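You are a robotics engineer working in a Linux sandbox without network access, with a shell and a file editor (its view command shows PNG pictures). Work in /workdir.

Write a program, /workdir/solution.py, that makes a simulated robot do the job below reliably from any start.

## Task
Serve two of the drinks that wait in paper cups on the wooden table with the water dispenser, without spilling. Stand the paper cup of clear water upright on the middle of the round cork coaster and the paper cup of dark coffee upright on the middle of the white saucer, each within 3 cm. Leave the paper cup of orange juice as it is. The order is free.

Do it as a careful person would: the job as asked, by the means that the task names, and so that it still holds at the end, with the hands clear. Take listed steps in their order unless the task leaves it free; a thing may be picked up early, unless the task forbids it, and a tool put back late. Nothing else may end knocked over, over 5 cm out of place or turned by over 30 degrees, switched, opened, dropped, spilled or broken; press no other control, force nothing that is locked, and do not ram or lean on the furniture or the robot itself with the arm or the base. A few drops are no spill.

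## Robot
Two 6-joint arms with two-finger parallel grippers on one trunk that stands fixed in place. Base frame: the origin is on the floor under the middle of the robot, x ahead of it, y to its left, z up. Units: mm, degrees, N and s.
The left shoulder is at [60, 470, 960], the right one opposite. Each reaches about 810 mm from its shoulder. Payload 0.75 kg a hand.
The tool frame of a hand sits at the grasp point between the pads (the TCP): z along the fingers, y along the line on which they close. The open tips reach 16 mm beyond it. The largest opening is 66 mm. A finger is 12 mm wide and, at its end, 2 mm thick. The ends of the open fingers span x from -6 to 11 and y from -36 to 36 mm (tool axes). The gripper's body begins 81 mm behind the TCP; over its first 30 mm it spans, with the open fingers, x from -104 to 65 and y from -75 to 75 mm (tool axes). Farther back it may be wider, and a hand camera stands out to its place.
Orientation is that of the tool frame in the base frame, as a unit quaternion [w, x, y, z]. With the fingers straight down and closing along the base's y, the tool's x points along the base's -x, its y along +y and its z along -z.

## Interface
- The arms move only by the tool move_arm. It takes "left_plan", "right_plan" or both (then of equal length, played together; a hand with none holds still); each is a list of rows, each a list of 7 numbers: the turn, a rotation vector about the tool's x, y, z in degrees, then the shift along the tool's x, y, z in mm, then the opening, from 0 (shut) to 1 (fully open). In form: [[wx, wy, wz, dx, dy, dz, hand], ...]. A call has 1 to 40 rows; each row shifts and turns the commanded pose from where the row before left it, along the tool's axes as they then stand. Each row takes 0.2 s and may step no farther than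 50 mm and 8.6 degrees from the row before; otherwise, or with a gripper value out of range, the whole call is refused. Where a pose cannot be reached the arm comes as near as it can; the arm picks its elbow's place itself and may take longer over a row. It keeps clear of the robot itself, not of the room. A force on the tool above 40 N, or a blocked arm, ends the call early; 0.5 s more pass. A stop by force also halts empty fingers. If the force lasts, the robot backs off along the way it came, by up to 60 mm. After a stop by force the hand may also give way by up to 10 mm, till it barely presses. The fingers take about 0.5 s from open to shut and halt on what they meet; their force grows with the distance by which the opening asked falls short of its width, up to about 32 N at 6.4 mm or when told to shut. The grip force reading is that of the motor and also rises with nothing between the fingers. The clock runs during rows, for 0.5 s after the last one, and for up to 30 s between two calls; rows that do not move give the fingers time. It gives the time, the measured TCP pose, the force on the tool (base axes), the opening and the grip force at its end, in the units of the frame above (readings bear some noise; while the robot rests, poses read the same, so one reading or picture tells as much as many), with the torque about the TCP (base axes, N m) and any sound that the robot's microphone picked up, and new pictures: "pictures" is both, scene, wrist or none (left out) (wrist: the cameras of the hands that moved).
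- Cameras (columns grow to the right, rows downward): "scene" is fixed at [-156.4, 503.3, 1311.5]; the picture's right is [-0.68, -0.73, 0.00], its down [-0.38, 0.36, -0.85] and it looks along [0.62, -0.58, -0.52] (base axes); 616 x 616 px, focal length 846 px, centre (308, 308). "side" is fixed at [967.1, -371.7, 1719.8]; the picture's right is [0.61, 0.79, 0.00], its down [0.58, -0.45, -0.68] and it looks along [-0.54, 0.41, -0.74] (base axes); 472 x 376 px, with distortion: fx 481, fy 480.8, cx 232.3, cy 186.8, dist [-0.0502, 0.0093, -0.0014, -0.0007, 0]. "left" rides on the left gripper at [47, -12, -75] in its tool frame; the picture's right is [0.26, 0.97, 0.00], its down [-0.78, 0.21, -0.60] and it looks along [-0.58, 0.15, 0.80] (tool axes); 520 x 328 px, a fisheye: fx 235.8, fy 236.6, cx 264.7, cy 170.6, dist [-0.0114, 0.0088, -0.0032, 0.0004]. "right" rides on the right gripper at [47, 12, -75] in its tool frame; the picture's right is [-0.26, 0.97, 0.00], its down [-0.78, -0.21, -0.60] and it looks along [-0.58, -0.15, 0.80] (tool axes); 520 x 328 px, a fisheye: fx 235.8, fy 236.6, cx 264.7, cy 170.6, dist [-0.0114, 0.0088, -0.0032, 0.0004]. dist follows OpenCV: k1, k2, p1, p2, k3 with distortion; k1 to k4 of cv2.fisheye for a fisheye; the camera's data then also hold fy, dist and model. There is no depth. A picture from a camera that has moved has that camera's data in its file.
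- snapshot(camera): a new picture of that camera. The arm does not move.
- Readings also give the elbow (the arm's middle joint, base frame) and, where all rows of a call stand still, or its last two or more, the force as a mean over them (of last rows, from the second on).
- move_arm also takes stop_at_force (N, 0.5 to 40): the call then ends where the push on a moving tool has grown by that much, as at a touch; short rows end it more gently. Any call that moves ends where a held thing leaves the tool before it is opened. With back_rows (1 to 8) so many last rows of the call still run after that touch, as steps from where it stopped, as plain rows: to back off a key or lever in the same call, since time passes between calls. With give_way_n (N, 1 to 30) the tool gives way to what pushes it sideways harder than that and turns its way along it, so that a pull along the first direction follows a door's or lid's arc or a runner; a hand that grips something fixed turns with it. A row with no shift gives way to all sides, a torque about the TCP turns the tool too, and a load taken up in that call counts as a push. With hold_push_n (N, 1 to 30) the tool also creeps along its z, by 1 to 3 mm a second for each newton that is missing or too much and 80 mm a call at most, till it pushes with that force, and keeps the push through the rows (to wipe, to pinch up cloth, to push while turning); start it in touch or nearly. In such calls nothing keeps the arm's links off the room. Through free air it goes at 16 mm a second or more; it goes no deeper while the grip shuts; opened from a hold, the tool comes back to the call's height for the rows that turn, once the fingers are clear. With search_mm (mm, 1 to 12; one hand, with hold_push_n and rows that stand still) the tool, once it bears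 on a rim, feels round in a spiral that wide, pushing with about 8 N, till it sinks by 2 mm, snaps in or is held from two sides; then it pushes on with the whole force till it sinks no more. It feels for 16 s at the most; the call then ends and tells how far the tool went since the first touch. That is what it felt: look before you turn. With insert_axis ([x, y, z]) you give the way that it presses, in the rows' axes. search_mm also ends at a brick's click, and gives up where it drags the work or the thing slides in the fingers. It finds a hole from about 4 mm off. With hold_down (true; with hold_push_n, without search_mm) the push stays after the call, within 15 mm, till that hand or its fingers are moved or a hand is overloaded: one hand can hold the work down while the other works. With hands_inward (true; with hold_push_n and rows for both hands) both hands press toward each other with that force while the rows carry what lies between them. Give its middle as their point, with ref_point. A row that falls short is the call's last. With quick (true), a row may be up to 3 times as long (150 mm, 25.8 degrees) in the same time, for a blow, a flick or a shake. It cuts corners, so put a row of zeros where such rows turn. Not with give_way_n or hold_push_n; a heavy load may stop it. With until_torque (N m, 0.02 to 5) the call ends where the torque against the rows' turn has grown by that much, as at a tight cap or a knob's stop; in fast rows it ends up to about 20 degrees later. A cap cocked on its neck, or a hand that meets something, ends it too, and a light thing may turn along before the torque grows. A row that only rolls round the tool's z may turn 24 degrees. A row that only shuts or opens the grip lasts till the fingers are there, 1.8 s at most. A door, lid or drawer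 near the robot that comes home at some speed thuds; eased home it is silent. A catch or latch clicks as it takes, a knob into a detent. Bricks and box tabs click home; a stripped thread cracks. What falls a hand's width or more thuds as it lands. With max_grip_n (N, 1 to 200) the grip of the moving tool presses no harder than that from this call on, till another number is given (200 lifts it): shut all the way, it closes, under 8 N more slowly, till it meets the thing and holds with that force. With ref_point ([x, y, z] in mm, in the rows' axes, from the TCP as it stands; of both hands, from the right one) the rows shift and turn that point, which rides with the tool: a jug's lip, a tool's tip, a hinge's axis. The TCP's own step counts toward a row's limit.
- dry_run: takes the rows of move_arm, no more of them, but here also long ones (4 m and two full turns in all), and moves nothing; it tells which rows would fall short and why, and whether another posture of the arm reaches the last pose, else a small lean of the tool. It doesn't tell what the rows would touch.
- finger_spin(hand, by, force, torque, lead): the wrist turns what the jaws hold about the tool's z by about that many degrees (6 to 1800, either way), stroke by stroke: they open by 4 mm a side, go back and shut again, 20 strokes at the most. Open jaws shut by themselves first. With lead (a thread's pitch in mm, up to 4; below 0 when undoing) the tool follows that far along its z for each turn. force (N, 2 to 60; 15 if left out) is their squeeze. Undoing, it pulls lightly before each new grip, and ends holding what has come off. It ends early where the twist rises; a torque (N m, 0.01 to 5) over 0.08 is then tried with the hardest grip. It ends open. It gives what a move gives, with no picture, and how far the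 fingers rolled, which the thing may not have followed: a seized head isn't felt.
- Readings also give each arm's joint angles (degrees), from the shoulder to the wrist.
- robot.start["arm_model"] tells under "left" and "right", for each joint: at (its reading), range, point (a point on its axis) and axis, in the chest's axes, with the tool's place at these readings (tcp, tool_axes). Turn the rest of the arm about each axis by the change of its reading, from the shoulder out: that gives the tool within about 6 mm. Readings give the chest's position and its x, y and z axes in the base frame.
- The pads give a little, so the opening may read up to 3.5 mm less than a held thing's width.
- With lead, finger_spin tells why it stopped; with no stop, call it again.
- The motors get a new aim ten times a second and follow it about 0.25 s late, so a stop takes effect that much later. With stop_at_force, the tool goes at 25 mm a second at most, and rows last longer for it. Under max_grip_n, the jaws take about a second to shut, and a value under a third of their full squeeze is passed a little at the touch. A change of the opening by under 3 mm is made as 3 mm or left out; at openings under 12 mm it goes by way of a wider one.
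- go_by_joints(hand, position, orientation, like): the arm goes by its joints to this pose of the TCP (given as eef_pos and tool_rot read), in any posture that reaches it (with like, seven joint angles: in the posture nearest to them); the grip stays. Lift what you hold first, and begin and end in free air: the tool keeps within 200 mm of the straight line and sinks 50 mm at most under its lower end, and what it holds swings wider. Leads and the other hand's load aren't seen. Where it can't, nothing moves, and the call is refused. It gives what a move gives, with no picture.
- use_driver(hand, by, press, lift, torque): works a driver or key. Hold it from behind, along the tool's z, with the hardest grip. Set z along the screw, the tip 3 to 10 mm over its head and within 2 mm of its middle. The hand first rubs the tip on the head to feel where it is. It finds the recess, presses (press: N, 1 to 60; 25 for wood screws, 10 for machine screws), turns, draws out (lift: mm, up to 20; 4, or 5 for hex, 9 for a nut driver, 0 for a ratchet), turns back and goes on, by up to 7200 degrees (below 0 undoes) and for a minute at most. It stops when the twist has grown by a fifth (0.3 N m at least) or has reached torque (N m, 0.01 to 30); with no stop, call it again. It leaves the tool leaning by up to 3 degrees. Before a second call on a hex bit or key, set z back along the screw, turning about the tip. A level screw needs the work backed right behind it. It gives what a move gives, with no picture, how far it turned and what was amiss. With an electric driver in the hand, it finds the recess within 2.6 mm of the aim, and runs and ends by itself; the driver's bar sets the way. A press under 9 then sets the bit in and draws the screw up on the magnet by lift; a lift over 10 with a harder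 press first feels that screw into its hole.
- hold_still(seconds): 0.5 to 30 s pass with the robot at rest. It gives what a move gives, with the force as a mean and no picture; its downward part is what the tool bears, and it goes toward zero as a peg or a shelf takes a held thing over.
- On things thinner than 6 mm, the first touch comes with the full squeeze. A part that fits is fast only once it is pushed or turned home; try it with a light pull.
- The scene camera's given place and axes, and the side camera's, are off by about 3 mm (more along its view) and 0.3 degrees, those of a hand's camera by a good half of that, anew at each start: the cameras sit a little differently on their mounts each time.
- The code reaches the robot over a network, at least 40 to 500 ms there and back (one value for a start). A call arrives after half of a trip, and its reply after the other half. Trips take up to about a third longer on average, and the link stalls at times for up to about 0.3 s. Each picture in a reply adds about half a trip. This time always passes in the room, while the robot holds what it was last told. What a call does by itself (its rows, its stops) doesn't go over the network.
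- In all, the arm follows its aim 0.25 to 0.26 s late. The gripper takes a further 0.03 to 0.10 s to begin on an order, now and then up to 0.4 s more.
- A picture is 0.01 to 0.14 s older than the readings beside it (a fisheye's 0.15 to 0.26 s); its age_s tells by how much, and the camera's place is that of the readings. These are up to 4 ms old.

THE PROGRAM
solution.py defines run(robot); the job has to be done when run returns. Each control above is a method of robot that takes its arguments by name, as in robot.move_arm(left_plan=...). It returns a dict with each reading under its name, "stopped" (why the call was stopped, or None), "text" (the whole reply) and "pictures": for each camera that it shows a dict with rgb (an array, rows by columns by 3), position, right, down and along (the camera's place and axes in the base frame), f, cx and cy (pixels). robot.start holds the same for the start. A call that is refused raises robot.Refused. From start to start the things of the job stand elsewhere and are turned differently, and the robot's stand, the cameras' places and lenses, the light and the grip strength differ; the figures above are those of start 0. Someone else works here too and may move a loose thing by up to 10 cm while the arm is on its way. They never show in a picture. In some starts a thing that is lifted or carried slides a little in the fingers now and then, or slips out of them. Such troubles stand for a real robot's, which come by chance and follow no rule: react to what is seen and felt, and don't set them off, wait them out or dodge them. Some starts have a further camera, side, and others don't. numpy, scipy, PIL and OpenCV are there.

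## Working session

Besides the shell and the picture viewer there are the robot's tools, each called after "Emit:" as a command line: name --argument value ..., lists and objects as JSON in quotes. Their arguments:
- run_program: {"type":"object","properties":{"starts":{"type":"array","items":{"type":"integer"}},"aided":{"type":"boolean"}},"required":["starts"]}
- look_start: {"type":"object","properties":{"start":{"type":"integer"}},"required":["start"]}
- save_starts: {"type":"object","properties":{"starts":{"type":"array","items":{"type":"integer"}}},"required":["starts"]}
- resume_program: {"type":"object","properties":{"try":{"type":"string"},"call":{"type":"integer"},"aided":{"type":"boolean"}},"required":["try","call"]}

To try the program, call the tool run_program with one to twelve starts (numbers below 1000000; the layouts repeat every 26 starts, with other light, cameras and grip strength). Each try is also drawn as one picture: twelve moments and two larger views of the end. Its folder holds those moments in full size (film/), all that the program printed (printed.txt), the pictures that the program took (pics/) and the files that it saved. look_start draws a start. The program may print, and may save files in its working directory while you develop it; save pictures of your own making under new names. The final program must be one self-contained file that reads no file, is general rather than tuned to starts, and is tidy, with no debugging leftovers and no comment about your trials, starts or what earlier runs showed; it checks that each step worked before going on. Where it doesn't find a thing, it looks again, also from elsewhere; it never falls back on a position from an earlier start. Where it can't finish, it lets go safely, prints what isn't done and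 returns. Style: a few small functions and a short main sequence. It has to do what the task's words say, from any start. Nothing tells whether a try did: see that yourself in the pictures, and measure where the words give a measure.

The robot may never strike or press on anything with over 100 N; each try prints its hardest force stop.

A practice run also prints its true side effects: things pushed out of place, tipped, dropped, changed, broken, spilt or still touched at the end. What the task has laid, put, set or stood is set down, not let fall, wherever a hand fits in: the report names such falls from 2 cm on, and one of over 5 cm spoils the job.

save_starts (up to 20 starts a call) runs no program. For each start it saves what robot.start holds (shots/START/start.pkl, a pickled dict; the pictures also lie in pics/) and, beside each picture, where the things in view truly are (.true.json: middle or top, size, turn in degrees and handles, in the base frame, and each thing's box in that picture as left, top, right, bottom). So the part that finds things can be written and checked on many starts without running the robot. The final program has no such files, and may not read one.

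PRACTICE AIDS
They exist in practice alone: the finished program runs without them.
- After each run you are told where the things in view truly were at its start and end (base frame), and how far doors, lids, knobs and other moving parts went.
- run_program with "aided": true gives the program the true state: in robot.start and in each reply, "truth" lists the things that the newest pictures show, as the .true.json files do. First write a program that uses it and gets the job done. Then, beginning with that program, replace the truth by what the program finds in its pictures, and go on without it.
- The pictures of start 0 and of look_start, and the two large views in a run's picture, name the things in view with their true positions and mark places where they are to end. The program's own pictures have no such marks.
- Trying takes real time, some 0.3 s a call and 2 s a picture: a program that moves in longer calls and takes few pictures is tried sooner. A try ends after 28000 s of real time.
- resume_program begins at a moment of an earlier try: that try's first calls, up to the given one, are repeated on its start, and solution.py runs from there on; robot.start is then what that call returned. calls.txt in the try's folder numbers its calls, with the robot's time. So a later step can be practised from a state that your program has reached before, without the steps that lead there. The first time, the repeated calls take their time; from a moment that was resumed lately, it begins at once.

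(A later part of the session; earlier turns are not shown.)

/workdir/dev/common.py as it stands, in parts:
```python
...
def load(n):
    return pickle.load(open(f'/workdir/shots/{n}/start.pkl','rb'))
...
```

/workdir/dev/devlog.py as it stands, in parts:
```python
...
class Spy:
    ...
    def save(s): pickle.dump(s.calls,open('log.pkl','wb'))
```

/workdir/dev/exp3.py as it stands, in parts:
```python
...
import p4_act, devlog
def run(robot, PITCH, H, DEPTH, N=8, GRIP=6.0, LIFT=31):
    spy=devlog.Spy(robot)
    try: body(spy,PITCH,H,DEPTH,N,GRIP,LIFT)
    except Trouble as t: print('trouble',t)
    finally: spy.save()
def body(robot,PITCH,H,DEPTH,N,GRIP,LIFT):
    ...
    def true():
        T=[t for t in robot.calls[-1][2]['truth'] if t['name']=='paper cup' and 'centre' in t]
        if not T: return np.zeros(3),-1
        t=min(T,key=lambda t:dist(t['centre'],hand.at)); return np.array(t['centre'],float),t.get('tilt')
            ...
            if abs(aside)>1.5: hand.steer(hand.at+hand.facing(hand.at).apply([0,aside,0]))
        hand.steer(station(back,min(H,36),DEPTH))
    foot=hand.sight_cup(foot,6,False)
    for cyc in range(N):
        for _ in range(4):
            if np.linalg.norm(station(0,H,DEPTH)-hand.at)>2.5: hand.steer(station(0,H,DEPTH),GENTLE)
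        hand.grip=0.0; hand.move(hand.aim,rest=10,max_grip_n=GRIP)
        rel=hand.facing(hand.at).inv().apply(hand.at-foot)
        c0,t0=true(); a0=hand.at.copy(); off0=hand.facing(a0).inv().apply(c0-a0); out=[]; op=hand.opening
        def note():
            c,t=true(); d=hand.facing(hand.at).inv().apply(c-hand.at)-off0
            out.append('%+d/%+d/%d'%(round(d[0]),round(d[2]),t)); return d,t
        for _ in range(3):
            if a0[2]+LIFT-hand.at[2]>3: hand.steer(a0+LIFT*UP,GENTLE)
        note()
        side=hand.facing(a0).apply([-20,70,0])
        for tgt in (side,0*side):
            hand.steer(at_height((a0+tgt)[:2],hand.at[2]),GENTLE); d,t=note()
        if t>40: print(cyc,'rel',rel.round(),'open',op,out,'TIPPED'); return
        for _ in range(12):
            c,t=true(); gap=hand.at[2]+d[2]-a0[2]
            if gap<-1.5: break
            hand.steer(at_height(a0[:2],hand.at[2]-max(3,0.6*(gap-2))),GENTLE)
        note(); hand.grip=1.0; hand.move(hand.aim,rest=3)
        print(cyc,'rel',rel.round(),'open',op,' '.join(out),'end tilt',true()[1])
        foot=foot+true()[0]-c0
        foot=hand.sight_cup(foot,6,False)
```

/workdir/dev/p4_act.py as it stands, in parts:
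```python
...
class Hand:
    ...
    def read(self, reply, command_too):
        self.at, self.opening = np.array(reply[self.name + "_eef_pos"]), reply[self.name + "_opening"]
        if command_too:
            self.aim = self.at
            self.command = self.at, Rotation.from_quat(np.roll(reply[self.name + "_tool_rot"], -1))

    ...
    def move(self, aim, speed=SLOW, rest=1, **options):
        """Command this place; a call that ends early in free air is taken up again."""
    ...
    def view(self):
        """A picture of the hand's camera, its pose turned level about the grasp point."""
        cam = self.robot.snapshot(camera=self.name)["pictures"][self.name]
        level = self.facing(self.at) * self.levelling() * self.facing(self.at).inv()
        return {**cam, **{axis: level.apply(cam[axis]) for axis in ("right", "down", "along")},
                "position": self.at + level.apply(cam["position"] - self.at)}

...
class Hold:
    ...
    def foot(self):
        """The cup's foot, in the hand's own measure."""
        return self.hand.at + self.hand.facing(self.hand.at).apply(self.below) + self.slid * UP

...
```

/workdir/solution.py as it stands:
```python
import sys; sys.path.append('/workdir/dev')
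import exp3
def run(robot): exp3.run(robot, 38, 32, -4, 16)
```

Emit:
run_program --starts '[41,43,26,36]' --aided true

```text
start 41: the program ran to its end; ended at 549 s after 289 calls; force stops 0; side effects: cup tipped; spilled 33 ml or g; cup is still touched; something was spilt; picture: runs/017_start41/film.png
truly, at the start (base frame, mm): paper cup middle [593.0, 69.0, 790.0], turned 83.0 degrees; coaster top [488.0, -42.0, 756.0], turned 150.0 degrees; paper cup middle [481.0, 202.0, 790.0], turned 145.0 degrees; saucer top [381.0, 67.0, 756.0], turned 46.0 degrees; coaster middle [488.0, -42.0, 753.0], turned 150.0 degrees; saucer middle [381.0, 67.0, 760.0], turned 46.0 degrees; paper cup middle [619.0, 436.0, 790.0], turned -45.0 degrees; hot tap lever middle [798.0, -29.0, 913.0], turned to -0.0 degrees (shut 0.0, open 13.0)
truly, at the end (base frame, mm): paper cup middle [593.0, 69.0, 790.0], turned 83.0 degrees; coaster top [488.0, -42.0, 756.0], turned 150.0 degrees; paper cup middle [515.0, 163.0, 809.0], turned 129.0 degrees; saucer top [381.0, 67.0, 756.0], turned 46.0 degrees; saucer middle [381.0, 67.0, 760.0], turned 46.0 degrees; coaster middle [488.0, -42.0, 753.0], turned 150.0 degrees; paper cup middle [619.0, 436.0, 790.0], turned -45.0 degrees; drip grille middle [833.0, -60.0, 776.0], turned -45.0 degrees; drip tray middle [833.0, -61.0, 767.0], turned -45.0 degrees
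truly, parts that move: hot tap lever turns from 0 (shut) to 13 (open) degrees: -0 at the start, -0 to -0 on the way, -0 at the end
0 rel [-2. -2. 33.] open 48.7 +0/+1/0 +0/+0/0 +1/+1/0 -1/+3/0 end tilt 0
1 rel [-7. -1. 27.] open 47.0 +0/+0/0 -1/+0/1 -1/+0/1 +1/+2/0 end tilt 0
2 rel [-2.  0. 34.] open 48.5 -1/-1/3 -1/-1/3 -1/-3/7 -1/-1/0 end tilt 0
3 rel [-3. -0. 30.] open 47.7 -2/-7/14 -1/-8/14 -1/-8/15 +1/-2/12 end tilt 0
4 rel [-4. -2. 30.] open 47.2 +0/+1/0 +0/-3/2 +0/-3/2 -1/-1/0 end tilt 0
5 rel [-3.  0. 33.] open 48.3 +0/+1/0 -1/+0/0 +0/+1/1 -1/+3/0 end tilt 0
6 rel [-4. -1. 29.] open 47.0 +0/+0/0 +0/+1/0 +0/+1/1 +1/+5/0 end tilt 0
7 rel [-2. -0. 34.] open 48.3 +0/+0/0 +0/+0/0 +0/+0/1 +0/+0/0 end tilt 0
8 rel [-4.  1. 33.] open 48.1 +1/+1/1 +1/+1/0 +1/+2/0 +1/+6/0 end tilt 0
9 rel [-2. -2. 34.] open 47.9 -2/-3/4 -1/-3/4 -2/-2/5 -1/-2/0 end tilt 0
10 rel [-4. -1. 29.] open 47.5 +0/+0/0 +0/+0/0 +0/+1/1 +1/+6/0 end tilt 0
11 rel [-2.  0. 34.] open 47.9 +0/+1/0 +0/+0/1 +0/+0/1 +0/+2/0 end tilt 0
12 rel [-2. -1. 34.] open 47.9 +0/+1/0 +0/+1/0 -2/-3/6 +0/+1/0 end tilt 0
13 rel [-5.  1. 33.] open 47.9 +2/+3/2 +2/+0/4 +2/+1/3 +2/+4/0 end tilt 0
14 rel [-6. -1. 27.] open 46.6 ['+6/-13/37', '+8/-23/51', '+8/-23/50'] TIPPED

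start 43: the program ran to its end; ended at 199 s after 98 calls; force stops 0; side effects: cup tipped; spilled 10 ml or g; cup is still touched; something was spilt; picture: runs/017_start43/film.png
truly, at the start (base frame, mm): paper cup middle [584.0, 57.0, 790.0], turned 10.0 degrees; coaster top [543.0, -100.0, 756.0], turned 120.0 degrees; paper cup middle [503.0, 196.0, 790.0], turned -172.0 degrees; saucer top [338.0, 115.0, 756.0], turned -45.0 degrees; saucer middle [338.0, 115.0, 760.0], turned -45.0 degrees; coaster middle [543.0, -100.0, 753.0], turned 120.0 degrees; paper cup middle [593.0, 412.0, 790.0], turned -45.0 degrees
truly, at the end (base frame, mm): paper cup middle [584.0, 57.0, 790.0], turned 10.0 degrees; coaster top [543.0, -100.0, 756.0], turned 120.0 degrees; paper cup middle [502.0, 190.0, 820.0], turned -169.0 degrees; saucer top [338.0, 115.0, 756.0], turned -45.0 degrees; saucer middle [338.0, 115.0, 760.0], turned -45.0 degrees; paper cup middle [593.0, 412.0, 790.0], turned -45.0 degrees; coaster middle [543.0, -100.0, 753.0], turned 120.0 degrees; hot tap lever middle [833.0, -65.0, 913.0], turned to -0.0 degrees (shut 0.0, open 13.0)
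truly, parts that move: hot tap lever turns from 0 (shut) to 13 (open) degrees: -0 at the start, -0 to -0 on the way, -0 at the end
0 rel [-2.  1. 32.] open 49.6 +0/+1/1 -1/+0/1 +0/+1/0 -1/+3/0 end tilt 0
1 rel [-3. -1. 35.] open 50.1 +1/+0/0 +0/-1/0 +0/+0/2 +0/+2/0 end tilt 0
2 rel [-3. -2. 32.] open 49.6 -1/-7/8 -1/-7/8 -1/-7/9 +2/-2/0 end tilt 0
3 rel [-4. -1. 31.] open 48.9 +1/+1/1 +1/+0/0 +0/+2/0 +1/+4/0 end tilt 0
4 rel [-2.  0. 34.] open 49.0 ['-3/-14/42', '-4/-15/42', '-4/-14/43'] TIPPED

start 26: the program ran to its end; ended at 274 s after 127 calls; force stops 0; side effects: cup tipped; spilled 120 ml or g; cup is still touched; something was spilt; picture: runs/017_start26/film.png
truly, at the start (base frame, mm): paper cup middle [543.0, 78.0, 790.0], turned -113.0 degrees; coaster top [471.0, -14.0, 756.0], turned 127.0 degrees; paper cup middle [441.0, 211.0, 790.0], turned 52.0 degrees; saucer top [302.0, 151.0, 756.0], turned -45.0 degrees; paper cup middle [556.0, 448.0, 790.0], turned -45.0 degrees; coaster middle [471.0, -14.0, 753.0], turned 127.0 degrees; saucer middle [302.0, 151.0, 760.0], turned -45.0 degrees
truly, at the end (base frame, mm): paper cup middle [543.0, 78.0, 790.0], turned -113.0 degrees; coaster top [471.0, -14.0, 756.0], turned 127.0 degrees; paper cup middle [459.0, 214.0, 824.0], turned 55.0 degrees; saucer top [302.0, 151.0, 756.0], turned -45.0 degrees; saucer middle [302.0, 151.0, 760.0], turned -45.0 degrees; coaster middle [471.0, -14.0, 753.0], turned 127.0 degrees; paper cup middle [556.0, 448.0, 790.0], turned -45.0 degrees; hot tap lever middle [798.0, -29.0, 913.0], turned to -0.0 degrees (shut 0.0, open 13.0)
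truly, parts that move: hot tap lever turns from 0 (shut) to 13 (open) degrees: -0 at the start, -0 to -0 on the way, -0 at the end
0 rel [-6. -0. 29.] open 48.8 +0/+0/1 +0/+0/0 +0/+0/0 -1/+2/0 end tilt 0
1 rel [-3. -1. 33.] open 49.5 -1/+0/0 +0/+1/0 +0/+1/1 -1/+3/0 end tilt 0
2 rel [-4. -0. 30.] open 49.5 +1/+1/1 -2/-6/8 -2/-6/8 -1/-4/0 end tilt 0
3 rel [-4.  2. 30.] open 48.8 +1/+1/0 +0/+1/1 +0/+1/1 -1/+3/0 end tilt 0
4 rel [-2.  0. 34.] open 48.2 +1/+0/1 +1/+0/1 +0/+0/2 +0/+0/0 end tilt 0
5 rel [-8.  0. 28.] open 48.5 +6/-10/38 +5/-10/38 +6/-11/38 +10/-3/42 end tilt 83
6 rel [-6. -0. 27.] open 48.8 ['+0/+0/83', '-1/+0/83', '+0/+1/82'] TIPPED

start 36: the program ran to its end; ended at 195 s after 109 calls; force stops 0; side effects: cup tipped; spilled 118 ml or g; something was spilt; picture: runs/017_start36/film.png
truly, at the start (base frame, mm): paper cup middle [592.0, 128.0, 790.0], turned -155.0 degrees; coaster top [512.0, -7.0, 756.0], turned -23.0 degrees; paper cup middle [525.0, 255.0, 790.0], turned -177.0 degrees; saucer top [420.0, 148.0, 756.0], turned 132.0 degrees; saucer middle [420.0, 148.0, 760.0], turned 132.0 degrees; coaster middle [512.0, -7.0, 753.0], turned -23.0 degrees; paper cup middle [656.0, 419.0, 790.0], turned -45.0 degrees
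truly, at the end (base frame, mm): paper cup middle [592.0, 128.0, 790.0], turned -155.0 degrees; coaster top [512.0, -7.0, 756.0], turned -23.0 degrees; paper cup middle [526.0, 259.0, 779.0], turned -127.0 degrees; saucer top [420.0, 148.0, 756.0], turned 132.0 degrees; saucer middle [420.0, 148.0, 760.0], turned 132.0 degrees; paper cup middle [656.0, 419.0, 790.0], turned -45.0 degrees; coaster middle [512.0, -7.0, 753.0], turned -23.0 degrees; hot tap lever middle [833.0, 6.0, 913.0], turned to -0.0 degrees (shut 0.0, open 13.0); drip grille middle [869.0, -25.0, 776.0], turned -45.0 degrees; drip tray middle [869.0, -25.0, 767.0], turned -45.0 degrees
truly, parts that move: hot tap lever turns from 0 (shut) to 13 (open) degrees: -0 at the start, -0 to -0 on the way, -0 at the end
0 rel [-3.  1. 30.] open 48.4 -3/-14/1 -4/-13/2 -3/-13/2 -3/-10/0 end tilt 0
1 rel [-5.  1. 31.] open 48.4 +2/+3/1 +0/+2/1 +1/+3/0 +0/+5/0 end tilt 0
2 rel [-3.  1. 34.] open 48.9 +0/+1/0 -1/+0/0 +0/+1/1 +1/+5/0 end tilt 0
3 rel [-2. -2. 35.] open 49.0 +0/+1/0 +0/+0/0 +0/+1/1 +0/+3/0 end tilt 0
4 rel [-2.  0. 34.] open 48.2 +1/+1/0 -3/-15/25 -3/-16/31 -4/-5/34 end tilt 83
trouble the cup is not where it was
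```

```bash
cd /workdir; python - <<'E'
s=open('dev/exp3.py').read()
s=s.replace("        print(cyc,'rel',rel.round(),'open',op,' '.join(out),'end tilt',true()[1])","        if max(int(o.split('/')[2]) for o in out)>4 or min(int(o.split('/')[1]) for o in out)<-4 or cyc==N-1: print(cyc,'rel',rel.round(),' '.join(out),'end',true()[1])")
open('dev/exp3.py','w').write(s)
E
sed -i 's/exp3.run(robot, .*/exp3.run(robot, 34, 48, 0, 24)/' solution.py
```

```text
(no output)
```

Emit:
run_program --starts '[41,43,26,36]' --aided true

```text
start 41: the program ran to its end; ended at 881 s after 468 calls; force stops 0; side effects: something was spilt; picture: runs/018_start41/film.png
truly, at the start (base frame, mm): paper cup middle [593.0, 69.0, 790.0], turned 83.0 degrees; coaster top [488.0, -42.0, 756.0], turned 150.0 degrees; paper cup middle [481.0, 202.0, 790.0], turned 145.0 degrees; saucer top [381.0, 67.0, 756.0], turned 46.0 degrees; coaster middle [488.0, -42.0, 753.0], turned 150.0 degrees; saucer middle [381.0, 67.0, 760.0], turned 46.0 degrees; paper cup middle [619.0, 436.0, 790.0], turned -45.0 degrees; hot tap lever middle [798.0, -29.0, 913.0], turned to -0.0 degrees (shut 0.0, open 13.0)
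truly, at the end (base frame, mm): paper cup middle [593.0, 69.0, 790.0], turned 83.0 degrees; coaster top [488.0, -42.0, 756.0], turned 150.0 degrees; paper cup middle [514.0, 146.0, 790.0], turned 128.0 degrees; saucer top [381.0, 67.0, 756.0], turned 46.0 degrees; saucer middle [381.0, 67.0, 760.0], turned 46.0 degrees; coaster middle [488.0, -42.0, 753.0], turned 150.0 degrees; paper cup middle [619.0, 436.0, 790.0], turned -45.0 degrees; drip grille middle [833.0, -60.0, 776.0], turned -45.0 degrees; drip tray middle [833.0, -61.0, 767.0], turned -45.0 degrees; cold tap lever middle [864.0, -96.0, 913.0], turned to -0.0 degrees (shut 0.0, open 13.0); water dispenser middle [911.0, 17.0, 933.0], turned -45.0 degrees
truly, parts that move: hot tap lever turns from 0 (shut) to 13 (open) degrees: -0 at the start, -0 to -0 on the way, -0 at the end; cold tap lever turns from 0 (shut) to 13 (open) degrees: -0 at the start, -0 to -0 on the way, -0 at the end
2 rel [ 2.  1. 47.] +1/+2/0 -3/-10/10 -2/-11/11 -1/-4/11 end 0
6 rel [ 1. -2. 51.] +1/+1/1 +3/-13/19 +4/-12/20 +4/-4/19 end 0
7 rel [-0.  1. 44.] -1/-10/9 -2/-11/9 -1/-10/10 +0/-2/7 end 0
8 rel [-1. -0. 43.] +1/-8/16 +1/-9/17 +1/-9/17 +2/-2/17 end 0
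19 rel [ 3. -2. 51.] +0/+0/1 -1/-8/3 -1/-8/4 -3/-8/0 end 0
20 rel [-1.  1. 46.] +1/+2/1 -2/-6/5 -1/-6/5 -2/-4/0 end 0
23 rel [ 2.  1. 48.] +0/+2/1 +1/-6/4 +0/-6/5 +0/-3/0 end 0

start 43: the program ran to its end; ended at 943 s after 473 calls; force stops 0; side effects: none; picture: runs/018_start43/film.png
truly, at the start (base frame, mm): paper cup middle [584.0, 57.0, 790.0], turned 10.0 degrees; coaster top [543.0, -100.0, 756.0], turned 120.0 degrees; paper cup middle [503.0, 196.0, 790.0], turned -172.0 degrees; saucer top [338.0, 115.0, 756.0], turned -45.0 degrees; saucer middle [338.0, 115.0, 760.0], turned -45.0 degrees; coaster middle [543.0, -100.0, 753.0], turned 120.0 degrees; paper cup middle [593.0, 412.0, 790.0], turned -45.0 degrees
truly, at the end (base frame, mm): paper cup middle [584.0, 57.0, 790.0], turned 10.0 degrees; coaster top [543.0, -100.0, 756.0], turned 120.0 degrees; paper cup middle [521.0, 106.0, 790.0], turned 151.0 degrees; saucer top [338.0, 115.0, 756.0], turned -45.0 degrees; saucer middle [338.0, 115.0, 760.0], turned -45.0 degrees; coaster middle [543.0, -100.0, 753.0], turned 120.0 degrees; paper cup middle [593.0, 412.0, 790.0], turned -45.0 degrees; hot tap lever middle [833.0, -65.0, 913.0], turned to -0.0 degrees (shut 0.0, open 13.0); drip grille middle [869.0, -96.0, 776.0], turned -45.0 degrees; drip tray middle [869.0, -96.0, 767.0], turned -45.0 degrees; folding chair middle [460.0, -260.0, 356.0], turned -45.0 degrees
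truly, parts that move: hot tap lever turns from 0 (shut) to 13 (open) degrees: -0 at the start, -0 to -0 on the way, -0 at the end
0 rel [-0.  1. 48.] +0/+0/1 -1/-8/4 +0/-7/5 -1/-4/1 end 0
1 rel [-2. -0. 46.] +0/-6/6 -1/-7/6 -3/-9/9 -1/-2/7 end 0
2 rel [ 1. -1. 47.] +0/+2/1 -1/-6/3 -1/-7/3 -2/-4/0 end 0
7 rel [ 1. -1. 50.] -1/-8/6 -1/-8/6 -6/-15/10 -4/-8/12 end 0
9 rel [ 2. -1. 49.] +0/-8/6 -1/-9/6 +0/-8/7 +1/-2/4 end 0
15 rel [ 2. -1. 49.] +1/-6/4 +1/-6/4 +1/-6/5 +0/-2/0 end 0
18 rel [ 2. -0. 50.] +0/+0/0 -4/-4/7 -3/-4/8 -1/+2/7 end 0
19 rel [-0. -1. 44.] -1/+0/0 -2/-9/11 -1/-8/13 +1/+1/12 end 0
20 rel [ 1. -1. 47.] -1/+1/3 -2/-8/9 -1/-7/10 +1/-1/12 end 0
22 rel [ 2. -1. 50.] +0/+0/0 -1/-10/14 +0/-10/15 +1/+0/18 end 0
23 rel [ 1. -1. 48.] +0/+2/1 +0/+2/0 +0/+2/1 +0/+5/0 end 0

start 26: the program ran to its end; ended at 977 s after 456 calls; force stops 0; side effects: none; picture: runs/018_start26/film.png
truly, at the start (base frame, mm): paper cup middle [543.0, 78.0, 790.0], turned -113.0 degrees; coaster top [471.0, -14.0, 756.0], turned 127.0 degrees; paper cup middle [441.0, 211.0, 790.0], turned 52.0 degrees; saucer top [302.0, 151.0, 756.0], turned -45.0 degrees; paper cup middle [556.0, 448.0, 790.0], turned -45.0 degrees; coaster middle [471.0, -14.0, 753.0], turned 127.0 degrees; saucer middle [302.0, 151.0, 760.0], turned -45.0 degrees
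truly, at the end (base frame, mm): paper cup middle [543.0, 78.0, 790.0], turned -113.0 degrees; coaster top [471.0, -14.0, 756.0], turned 127.0 degrees; paper cup middle [475.0, 194.0, 790.0], turned 42.0 degrees; saucer top [302.0, 151.0, 756.0], turned -45.0 degrees; saucer middle [302.0, 151.0, 760.0], turned -45.0 degrees; coaster middle [471.0, -14.0, 753.0], turned 127.0 degrees; hot tap lever middle [798.0, -29.0, 913.0], turned to -0.0 degrees (shut 0.0, open 13.0); drip grille middle [833.0, -60.0, 776.0], turned -45.0 degrees; drip tray middle [833.0, -61.0, 767.0], turned -45.0 degrees
truly, parts that move: hot tap lever turns from 0 (shut) to 13 (open) degrees: -0 at the start, -0 to -0 on the way, -0 at the end
5 rel [ 2.  1. 49.] +0/+1/1 +1/-6/6 +2/-9/9 +2/-3/7 end 0
6 rel [ 1.  1. 48.] +1/-6/5 +0/-8/9 +0/-9/10 +2/+1/10 end 0
12 rel [ 1. -2. 47.] -3/-8/5 -2/-8/5 -2/-8/6 -1/-5/6 end 0
14 rel [-1. -0. 45.] -2/-1/2 -3/-1/2 -3/-5/5 -5/-3/0 end 0
21 rel [-0. -0. 46.] -2/-2/1 -2/-6/3 -3/-5/4 -4/-3/0 end 0
23 rel [ 1. -2. 50.] +0/+1/0 +0/+1/1 +0/+0/2 +0/+3/0 end 0

start 36: the program ran to its end; ended at 865 s after 469 calls; force stops 0; side effects: none; picture: runs/018_start36/film.png
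truly, at the start (base frame, mm): paper cup middle [592.0, 128.0, 790.0], turned -155.0 degrees; coaster top [512.0, -7.0, 756.0], turned -23.0 degrees; paper cup middle [525.0, 255.0, 790.0], turned -177.0 degrees; saucer top [420.0, 148.0, 756.0], turned 132.0 degrees; saucer middle [420.0, 148.0, 760.0], turned 132.0 degrees; coaster middle [512.0, -7.0, 753.0], turned -23.0 degrees; paper cup middle [656.0, 419.0, 790.0], turned -45.0 degrees
truly, at the end (base frame, mm): paper cup middle [592.0, 128.0, 790.0], turned -155.0 degrees; coaster top [512.0, -7.0, 756.0], turned -23.0 degrees; paper cup middle [573.0, 257.0, 790.0], turned -174.0 degrees; saucer top [420.0, 148.0, 756.0], turned 132.0 degrees; paper cup middle [656.0, 419.0, 790.0], turned -45.0 degrees; saucer middle [420.0, 148.0, 760.0], turned 132.0 degrees; coaster middle [512.0, -7.0, 753.0], turned -23.0 degrees; hot tap lever middle [833.0, 6.0, 913.0], turned to -0.0 degrees (shut 0.0, open 13.0); drip grille middle [869.0, -25.0, 776.0], turned -45.0 degrees; drip tray middle [869.0, -25.0, 767.0], turned -45.0 degrees
truly, parts that move: hot tap lever turns from 0 (shut) to 13 (open) degrees: -0 at the start, -0 to -0 on the way, -0 at the end
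1 rel [ 1. -1. 49.] +0/+0/1 -3/-12/8 -1/-13/9 -1/-8/8 end 0
3 rel [ 1.  0. 49.] +0/-9/6 +0/-10/6 +0/-10/7 +1/-3/7 end 0
17 rel [ 3. -1. 48.] +2/-10/6 +1/-10/7 +3/-10/7 +4/-5/9 end 0
18 rel [ 1. -1. 47.] +0/-8/4 -1/-9/5 +0/-8/6 +2/-3/6 end 0
22 rel [ 1. -1. 49.] -1/-11/7 -1/-11/7 -1/-11/8 -1/-3/10 end 0
23 rel [ 0. -1. 46.] -1/-9/4 -1/-8/5 +0/-8/6 -2/-6/0 end 0
```

```bash
cd /workdir; python - <<'E'
import pickle,numpy as np,cv2
c=pickle.load(open('runs/018_start41/log.pkl','rb'))
for i,(n,k,r) in enumerate(c):
    for t in r.get('truth') or []:
        if t['name']=='paper cup' and t.get('tilt',0)>=19: print(i,t); break
    if 'heard' in r.get('text',''): print(i,[l for l in r['text'].split('\n') if 'heard' in l])
ims=[(i,r['pictures']['left']['rgb']) for i,(n,k,r) in enumerate(c) if k.get('camera')=='left']
print([i for i,_ in ims])
sel=[ims[j] for j in (1,4,6,7,12,13,14,15,len(ims)-1)]
out=[]
for i,im in sel:
    im=(255*(im[:,:,::-1]/255.)**0.6).astype(np.uint8).copy(); cv2.putText(im,str(i),(5,20),0,0.7,(0,255,255),2); out.append(im)
cv2.imwrite('view/m.png',np.vstack([np.hstack(out[i:i+3]) for i in (0,3,6)]))
E
```

```text
132 {'name': 'paper cup', 'centre': [506.0, 253.0, 812.0], 'size': [70.0, 70.0, 80.0], 'yaw': 143.0, 'tilt': 19, 'foot_top_z': [761.0, 863.0]}
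133 {'name': 'paper cup', 'centre': [484.0, 188.0, 822.0], 'size': [70.0, 70.0, 80.0], 'yaw': 136.0, 'tilt': 20, 'foot_top_z': [771.0, 873.0]}
134 {'name': 'paper cup', 'centre': [483.0, 183.0, 806.0], 'size': [70.0, 70.0, 80.0], 'yaw': 135.0, 'tilt': 19, 'foot_top_z': [755.0, 857.0]}
135 {'name': 'paper cup', 'centre': [483.0, 183.0, 797.0], 'size': [70.0, 70.0, 80.0], 'yaw': 135.0, 'tilt': 19, 'foot_top_z': [746.0, 849.0]}
136 {'name': 'paper cup', 'centre': [484.0, 183.0, 796.0], 'size': [70.0, 70.0, 80.0], 'yaw': 135.0, 'tilt': 19, 'foot_top_z': [744.0, 847.0]}
141 {'name': 'paper cup', 'centre': [485.0, 184.0, 796.0], 'size': [70.0, 70.0, 80.0], 'yaw': 136.0, 'tilt': 19, 'foot_top_z': [745.0, 846.0]}
142 {'name': 'paper cup', 'centre': [484.0, 185.0, 796.0], 'size': [70.0, 70.0, 80.0], 'yaw': 136.0, 'tilt': 19, 'foot_top_z': [744.0, 847.0]}
[7, 10, 12, 14, 16, 18, 20, 38, 55, 71, 89, 107, 124, 144, 165, 184, 203, 223, 241, 259, 277, 295, 315, 336, 356, 375, 394, 413, 433, 450, 468]
```

View /workdir/view/m.png

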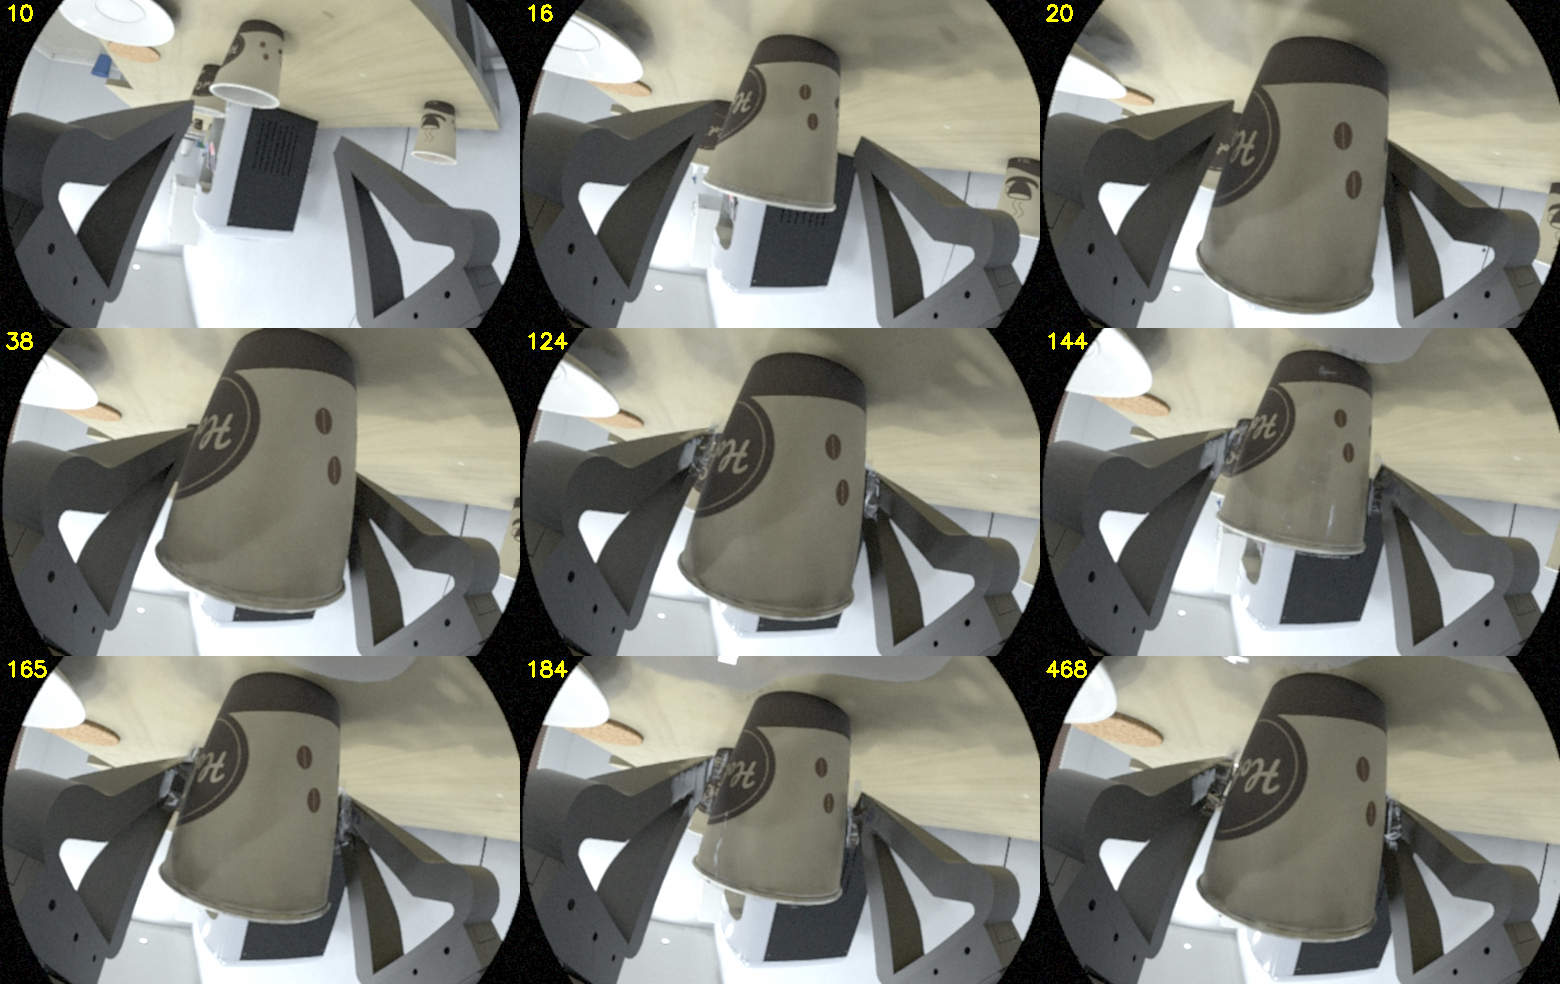

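```bash
cd /workdir; python - <<'E'
import pickle,numpy as np,cv2
out=[]
for d,js in (('41',(8,9,10,11)),('43',(7,8,9,30)),('26',(11,12,13,30))):
    c=pickle.load(open(f'runs/018_start{d}/log.pkl','rb'))
    ims=[(i,r['pictures']['left']['rgb']) for i,(n,k,r) in enumerate(c) if k.get('camera')=='left']
    ims=ims[len(ims)-31:] if len(ims)>=31 else [ims[0]]*(31-len(ims))+ims
    for j in js:
        i,im=ims[j]
        im=(255*(im[:260,80:440,::-1]/255.)**0.6).astype(np.uint8).copy(); cv2.putText(im,'%s after cyc %d'%(d,j-7),(5,250),0,0.6,(0,255,255),2); out.append(im)
cv2.imwrite('view/m.png',np.vstack([np.hstack(out[i:i+4]) for i in (0,4,8)]))
E
grep -n "" runs/018_start41/log.txt | sed -n '/#124/,/#146/p' | cut -c1-150 | cut -d: -f2-
```

```text
#124  cup fit 0.62 foot-tcp [  1.7  -0.3 -42.3] lean [1.1 0.4]
#125 t232.4 L 4 rows d [-5.7 -0.3 -1.9] at [475.7 184.  786.6] open 65.9 0.1 F [-6.2  4.5 -0.1] j456 [  0.3 -27.3  -0.3]  
#126 t233.8 L 4 rows d [-8.2 -1.6 -1.8] at [475.1 183.2 784.4] open 65.9 0.0 F [-5.6  3.1 -8.5] j456 [ -0.2 -25.6  -0.3]  
#127 t235.5 L 5 rows d [-10.   -0.6  -3.1] at [477.2 181.3 791.7] open 65.9 0.1 F [-5.1  5.1 -8.9] j456 [  0.  -23.9  -0.4]  
#128 t236.8 L 3 rows d [-2.5 -0.3 -1.1] at [477.9 180.6 794.7] open 65.9 0.0 F [-3.1  2.6 -8.8] j456 [  0.  -23.4  -0.4]  
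#129 t240.2 L 12 rows d [0. 0. 0.] at [477.6 178.6 797.5] open 52.5 3.8 F [ 2.3 -3.3 -0.8] j456 [ -0.1 -22.9  -0.2]  
        TRUE paper cup [481.0, 186.0, 790.0] tilt 0
#130 t242.7 L 9 rows d [-25.3   0.1 -18. ] at [479.2 177.4 825. ] open 52.3 4.3 F [  2.7  -0.9 -11. ] j456 [ -0.2 -18.4  -0.1]  
        TRUE paper cup [483.0, 185.0, 818.0] tilt 0
#131 t243.9 L 3 rows d [-1.7  0.1 -3.7] at [480.3 177.1 830.9] open 52.3 3.9 F [ 10.1  -7.4 -11.6] j456 [ -0.2 -18.1  -0.1]  
        TRUE paper cup [484.0, 184.0, 824.0] tilt 1
#132 t248.0 L 17 rows d [ 10.9  71.  -14.9] at [500.7 246.7 832.1] open 53.8 3.9 F [ 13.   -6.6 -10.2] j456 [  0.2 -20.   -0.5]  
        TRUE paper cup [506.0, 253.0, 812.0] tilt 19
#133 t252.1 L 17 rows d [ -8.7 -70.3  11.8] at [477.9 182.8 841.8] open 53.8 3.7 F [-9.7  7.2  2.7] j456 [  0.9 -18.   -0.9]  
        TRUE paper cup [484.0, 188.0, 822.0] tilt 20
#134 t253.9 L 6 rows d [13.4 -3.7 12.2] at [476.5 177.9 825.8] open 53.8 4.0 F [-9.5  8.8  5.1] j456 [  0.7 -20.2  -0.8]  
        TRUE paper cup [483.0, 183.0, 806.0] tilt 19
#135 t255.4 L 4 rows d [6.6 1.2 5.3] at [476.7 177.2 817.1] open 53.8 3.8 F [-10.9   6.2   6.6] j456 [  0.  -21.4  -0.4]  
        TRUE paper cup [483.0, 183.0, 797.0] tilt 19
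#136 t256.7 L 3 rows d [2.6 1.7 1.8] at [477.5 177.2 815.4] open 53.8 4.0 F [-10.6   6.1   7.5] j456 [ -0.2 -21.9  -0.3]  
        TRUE paper cup [484.0, 183.0, 796.0] tilt 19
#137 t258.0 L 3 rows d [2.9 1.2 1.2] at [480.  177.3 814.9] open 54.0 4.7 F [-3.5  3.2  7. ] j456 [  0.4 -23.3  -0.6]  
        TRUE paper cup [486.0, 183.0, 795.0] tilt 17
#138 t259.2 L 3 rows d [ 4.  -0.3 -0.5] at [480.8 177.1 814.6] open 54.0 4.0 F [ 2.9 -2.5  5.1] j456 [  0.5 -23.9  -0.7]  
#139 t260.5 L 3 rows d [ 4.5 -0.6 -1.1] at [479.7 177.7 815. ] open 54.0 4.0 F [ 7.  -3.6  5.5] j456 [  0.7 -25.   -0.8]  
        TRUE paper cup [486.0, 184.0, 795.0] tilt 18
#140 t261.8 L 3 rows d [ 3.7 -0.5 -0.1] at [478.7 178.7 813.5] open 54.0 4.3 F [ 6.9 -2.   7.2] j456 [  0.9 -25.9  -1. ]  
        TRUE paper cup [485.0, 185.0, 796.0] tilt 18
#141 t263.1 L 3 rows d [ 2.9 -0.7  1. ] at [477.8 178.7 810.4] open 53.8 4.3 F [ 7.  -4.2  7.6] j456 [  1.1 -26.4  -1.1]  
        TRUE paper cup [485.0, 184.0, 796.0] tilt 19
#142 t264.4 L 3 rows d [ 2.5 -0.2  1.7] at [476.8 178.7 807.5] open 53.8 4.3 F [ 3.4 -2.8  7.8] j456 [  1.2 -26.9  -1.2]  
        TRUE paper cup [484.0, 185.0, 796.0] tilt 19
#143 t266.2 L 5 rows d [0. 0. 0.] at [474.4 179.6 803.4] open 65.7 0.0 F [ 4.6 -2.8  3.8] j456 [  0.3 -26.8  -0.3]  
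        TRUE paper cup [498.0, 176.0, 790.0] tilt 0
#144  cup fit 0.70 foot-tcp [ 22.4   0.5 -57.3] lean [ 2.  -0.5]
#145 t268.8 L 7 rows d [-5.4  0.4 23.7] at [488.4 169.6 789.7] open 65.7 0.1 F [-11.1   7.1   5.7] j456 [  0.2 -25.   -0.3]  
#146 t270.3 L 4 rows d [-6.6  0.6  1.7] at [492.4 167.5 791.5] open 65.7 0.0 F [-10.7   6.6   4.4] j456 [  0.  -23.8  -0.3]  
```

View /workdir/view/m.png

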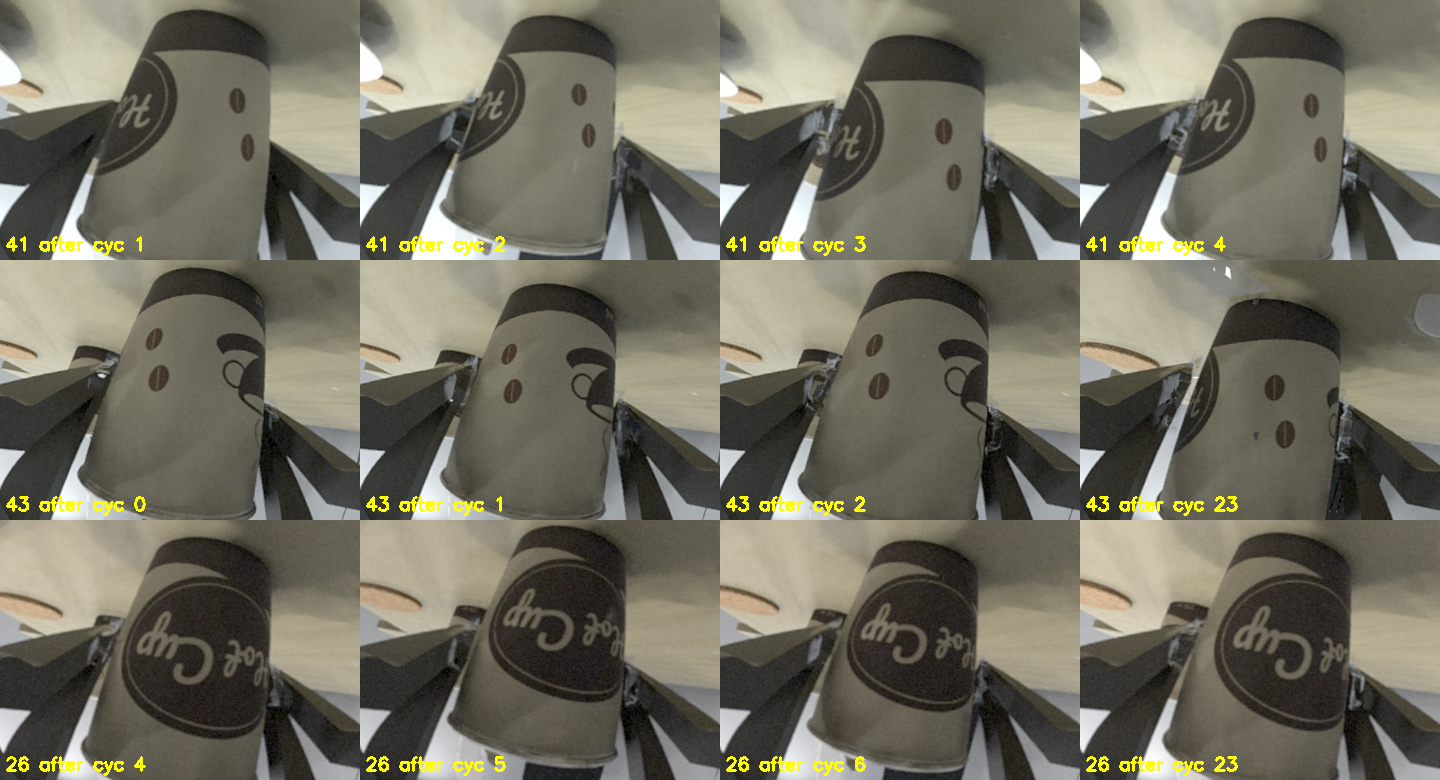

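```bash
cd /workdir; cat > dev/t_sign.py <<'E'
import pickle,sys,numpy as np
for d in sys.argv[1:]:
    c=pickle.load(open(d+'/log.pkl','rb')); prev=None; out=[]; t_last=None
    for i,(n,k,r) in enumerate(c):
        if n!='move_arm' or 'left_plan' not in k: continue
        at=np.array(r['left_eef_pos']); T=[t for t in r['truth'] if t['name']=='paper cup' and 'centre' in t]
        if not T: continue
        t=min(T,key=lambda t:np.linalg.norm(np.array(t['centre'])-at)); ce=np.array(t['centre']); g=k['left_plan'][-1][6]
        f=at[:2]-[60,470]; f/=np.linalg.norm(f)
        if prev and prev[0]==0 and g==1 and prev[1]>=4: out.append('%d:%+d'%(prev[1],round((ce-prev[2])[:2]@f)))
        prev=(g,t['tilt'],ce)
    print(d[-12:],' '.join(out))
E
python dev/t_sign.py runs/016_* runs/017_* runs/018_*
```

```text
/016_start41 10:+8
/016_start43 7:+5
/017_start26 42:-4
/017_start36 34:+0
/017_start41 12:+9
/017_start43 
/018_start26 7:+5 10:+9 6:+7
/018_start36 8:+7 7:+4 9:+8 6:+5 10:+8
/018_start41 11:+9 19:+17 7:+6 17:+15
/018_start43 7:+5 12:+9 4:+3 7:+3 12:+12 12:+5 18:+16
```

```bash
cd /workdir; python - <<'E'
s=open('dev/exp3.py').read()
s=s.replace("out=[]; op=hand.opening","out=[]; op=hand.opening; recs.append(('first',hand.view(),foot.copy(),hand.at.copy()))")
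s=s.replace("            out.append(","            if t>3 or d[2]<-3 or (cyc%5==0 and len(out)==2): recs.append(('now',hand.view(),d,t,hand.at.copy()))\n            out.append(")
s=s.replace("        note(); hand.grip=1.0; hand.move(hand.aim,rest=3)","""        note()
        robot.move_arm(left_plan=[[0]*6+[float(g)] for g in np.repeat(np.arange(hand.opening-4,66,3.2)/66,3)]+[[0]*6+[1.0]]*2); hand.grip=1.0; hand.move(hand.aim,rest=0)""")
s=s.replace("def run(","recs=[]\ndef run(").replace("finally: spy.save()","finally: spy.save(); import pickle; pickle.dump(recs,open('recs.pkl','wb'))")
open('dev/exp3.py','w').write(s)
E
sed -i 's/exp3.run(robot, .*/exp3.run(robot, 34, 48, -5, 20)/' solution.py
```

```text
(no output)
```

Emit:
run_program --starts '[41,43,36]' --aided true

```text
start 41: the program ran to its end; ended at 833 s after 469 calls; force stops 0; side effects: none; picture: runs/019_start41/film.png
truly, at the start (base frame, mm): paper cup middle [593.0, 69.0, 790.0], turned 83.0 degrees; coaster top [488.0, -42.0, 756.0], turned 150.0 degrees; paper cup middle [481.0, 202.0, 790.0], turned 145.0 degrees; saucer top [381.0, 67.0, 756.0], turned 46.0 degrees; coaster middle [488.0, -42.0, 753.0], turned 150.0 degrees; saucer middle [381.0, 67.0, 760.0], turned 46.0 degrees; paper cup middle [619.0, 436.0, 790.0], turned -45.0 degrees; hot tap lever middle [798.0, -29.0, 913.0], turned to -0.0 degrees (shut 0.0, open 13.0)
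truly, at the end (base frame, mm): paper cup middle [593.0, 69.0, 790.0], turned 83.0 degrees; coaster top [488.0, -42.0, 756.0], turned 150.0 degrees; paper cup middle [507.0, 138.0, 790.0], turned 134.0 degrees; saucer top [381.0, 67.0, 756.0], turned 46.0 degrees; saucer middle [381.0, 67.0, 760.0], turned 46.0 degrees; coaster middle [488.0, -42.0, 753.0], turned 150.0 degrees; paper cup middle [619.0, 436.0, 790.0], turned -45.0 degrees; drip grille middle [833.0, -60.0, 776.0], turned -45.0 degrees; drip tray middle [833.0, -61.0, 767.0], turned -45.0 degrees; cold tap lever middle [864.0, -96.0, 913.0], turned to -0.0 degrees (shut 0.0, open 13.0)
truly, parts that move: hot tap lever turns from 0 (shut) to 13 (open) degrees: -0 at the start, -0 to -0 on the way, -0 at the end; cold tap lever turns from 0 (shut) to 13 (open) degrees: -0 at the start, -0 to -0 on the way, -0 at the end
2 rel [-3.  1. 50.] +2/-7/7 +2/-6/7 +2/-7/7 +4/-1/7 end 0
3 rel [-3. -1. 47.] +0/+0/0 +1/-6/5 +1/-6/6 +1/-3/0 end 0
4 rel [-4. -1. 48.] +1/+0/1 +0/-2/5 +0/-2/5 -1/+0/0 end 0
5 rel [-3. -2. 49.] +0/-7/3 +0/-6/3 +0/-7/4 +1/-3/0 end 0
7 rel [-4.  1. 48.] +0/-14/1 -1/-13/2 +0/-13/1 +2/-10/0 end 0
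10 rel [-3.  0. 50.] +0/+0/0 +0/-1/0 +0/-2/5 +2/+2/4 end 0
12 rel [-3. -1. 51.] -1/+0/0 +0/-8/2 +0/-8/3 +0/-2/0 end 0
14 rel [-3. -2. 49.] +0/+1/1 +0/+0/1 +0/-3/7 +1/+0/5 end 0
15 rel [-4. -1. 46.] +0/-4/3 +0/-5/3 +0/-4/2 +1/-4/0 end 0
17 rel [-2. -2. 51.] +1/-7/2 +1/-8/2 -1/-9/5 +1/-6/5 end 0
18 rel [-5. -1. 47.] +0/-5/3 +0/-4/2 +0/-5/2 +3/-1/0 end 0
19 rel [-4. -1. 48.] +0/-6/3 +0/-6/3 +0/-6/4 +1/-3/0 end 0

start 43: the program ran to its end; ended at 887 s after 462 calls; force stops 0; side effects: none; picture: runs/019_start43/film.png
truly, at the start (base frame, mm): paper cup middle [584.0, 57.0, 790.0], turned 10.0 degrees; coaster top [543.0, -100.0, 756.0], turned 120.0 degrees; paper cup middle [503.0, 196.0, 790.0], turned -172.0 degrees; saucer top [338.0, 115.0, 756.0], turned -45.0 degrees; saucer middle [338.0, 115.0, 760.0], turned -45.0 degrees; coaster middle [543.0, -100.0, 753.0], turned 120.0 degrees; paper cup middle [593.0, 412.0, 790.0], turned -45.0 degrees
truly, at the end (base frame, mm): paper cup middle [584.0, 57.0, 790.0], turned 10.0 degrees; coaster top [543.0, -100.0, 756.0], turned 120.0 degrees; paper cup middle [512.0, 127.0, 790.0], turned 175.0 degrees; saucer top [338.0, 115.0, 756.0], turned -45.0 degrees; saucer middle [338.0, 115.0, 760.0], turned -45.0 degrees; coaster middle [543.0, -100.0, 753.0], turned 120.0 degrees; paper cup middle [593.0, 412.0, 790.0], turned -45.0 degrees; hot tap lever middle [833.0, -65.0, 913.0], turned to -0.0 degrees (shut 0.0, open 13.0); drip grille middle [869.0, -96.0, 776.0], turned -45.0 degrees; drip tray middle [869.0, -96.0, 767.0], turned -45.0 degrees
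truly, parts that move: hot tap lever turns from 0 (shut) to 13 (open) degrees: -0 at the start, -0 to -0 on the way, -0 at the end
3 rel [-7. -1. 46.] +0/+0/0 -2/-7/19 -2/-6/18 -3/+1/12 end 0
5 rel [-4. -2. 47.] +1/-5/8 +0/-5/8 +1/-6/9 +4/+1/9 end 0
9 rel [-6.  1. 48.] +0/+0/1 -2/-7/9 -1/-7/9 -1/-3/4 end 0
11 rel [-3. -3. 50.] +0/+0/1 -1/-1/1 -1/-1/5 +0/+0/0 end 0
12 rel [-3. -2. 50.] +0/+0/0 -1/-1/0 +0/-1/6 +3/+5/5 end 0
14 rel [-3.  1. 51.] +1/-7/8 +1/-7/9 +1/-10/13 +2/-4/14 end 0
19 rel [-7. -0. 44.] +0/-7/3 -1/-8/3 +0/-7/2 +0/-5/0 end 0

start 36: the program ran to its end; ended at 832 s after 448 calls; force stops 0; side effects: cup broken; picture: runs/019_start36/film.png
truly, at the start (base frame, mm): paper cup middle [592.0, 128.0, 790.0], turned -155.0 degrees; coaster top [512.0, -7.0, 756.0], turned -23.0 degrees; paper cup middle [525.0, 255.0, 790.0], turned -177.0 degrees; saucer top [420.0, 148.0, 756.0], turned 132.0 degrees; saucer middle [420.0, 148.0, 760.0], turned 132.0 degrees; coaster middle [512.0, -7.0, 753.0], turned -23.0 degrees; paper cup middle [656.0, 419.0, 790.0], turned -45.0 degrees
truly, at the end (base frame, mm): paper cup middle [592.0, 128.0, 790.0], turned -155.0 degrees; coaster top [512.0, -7.0, 756.0], turned -23.0 degrees; paper cup middle [582.0, 263.0, 790.0], turned 172.0 degrees; saucer top [420.0, 148.0, 756.0], turned 132.0 degrees; paper cup middle [656.0, 419.0, 790.0], turned -45.0 degrees; saucer middle [420.0, 148.0, 760.0], turned 132.0 degrees; coaster middle [512.0, -7.0, 753.0], turned -23.0 degrees; hot tap lever middle [833.0, 6.0, 913.0], turned to -0.0 degrees (shut 0.0, open 13.0); drip grille middle [869.0, -25.0, 776.0], turned -45.0 degrees; drip tray middle [869.0, -25.0, 767.0], turned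 -45.0 degrees; water dispenser middle [946.0, 52.0, 933.0], turned -45.0 degrees
truly, parts that move: hot tap lever turns from 0 (shut) to 13 (open) degrees: -0 at the start, -0 to -0 on the way, -0 at the end
1 rel [-6. -1. 44.] +0/-9/6 -1/-9/6 +0/-9/7 +2/-3/5 end 0
4 rel [-4. -3. 46.] +2/-9/7 +0/-12/10 +1/-11/11 +5/-1/13 end 0
8 rel [-4. -0. 49.] +0/+1/0 +0/-2/8 +1/-1/9 +4/+7/7 end 0
10 rel [-5.  2. 45.] +0/+0/0 +0/+0/0 +0/-1/6 +0/+4/0 end 0
12 rel [-9.  1. 41.] +0/+1/0 +0/+0/4 +0/+0/5 +0/+3/0 end 0
19 rel [-5. -0. 49.] +0/+0/0 +0/+0/0 +0/+0/2 -1/+1/0 end 0
```

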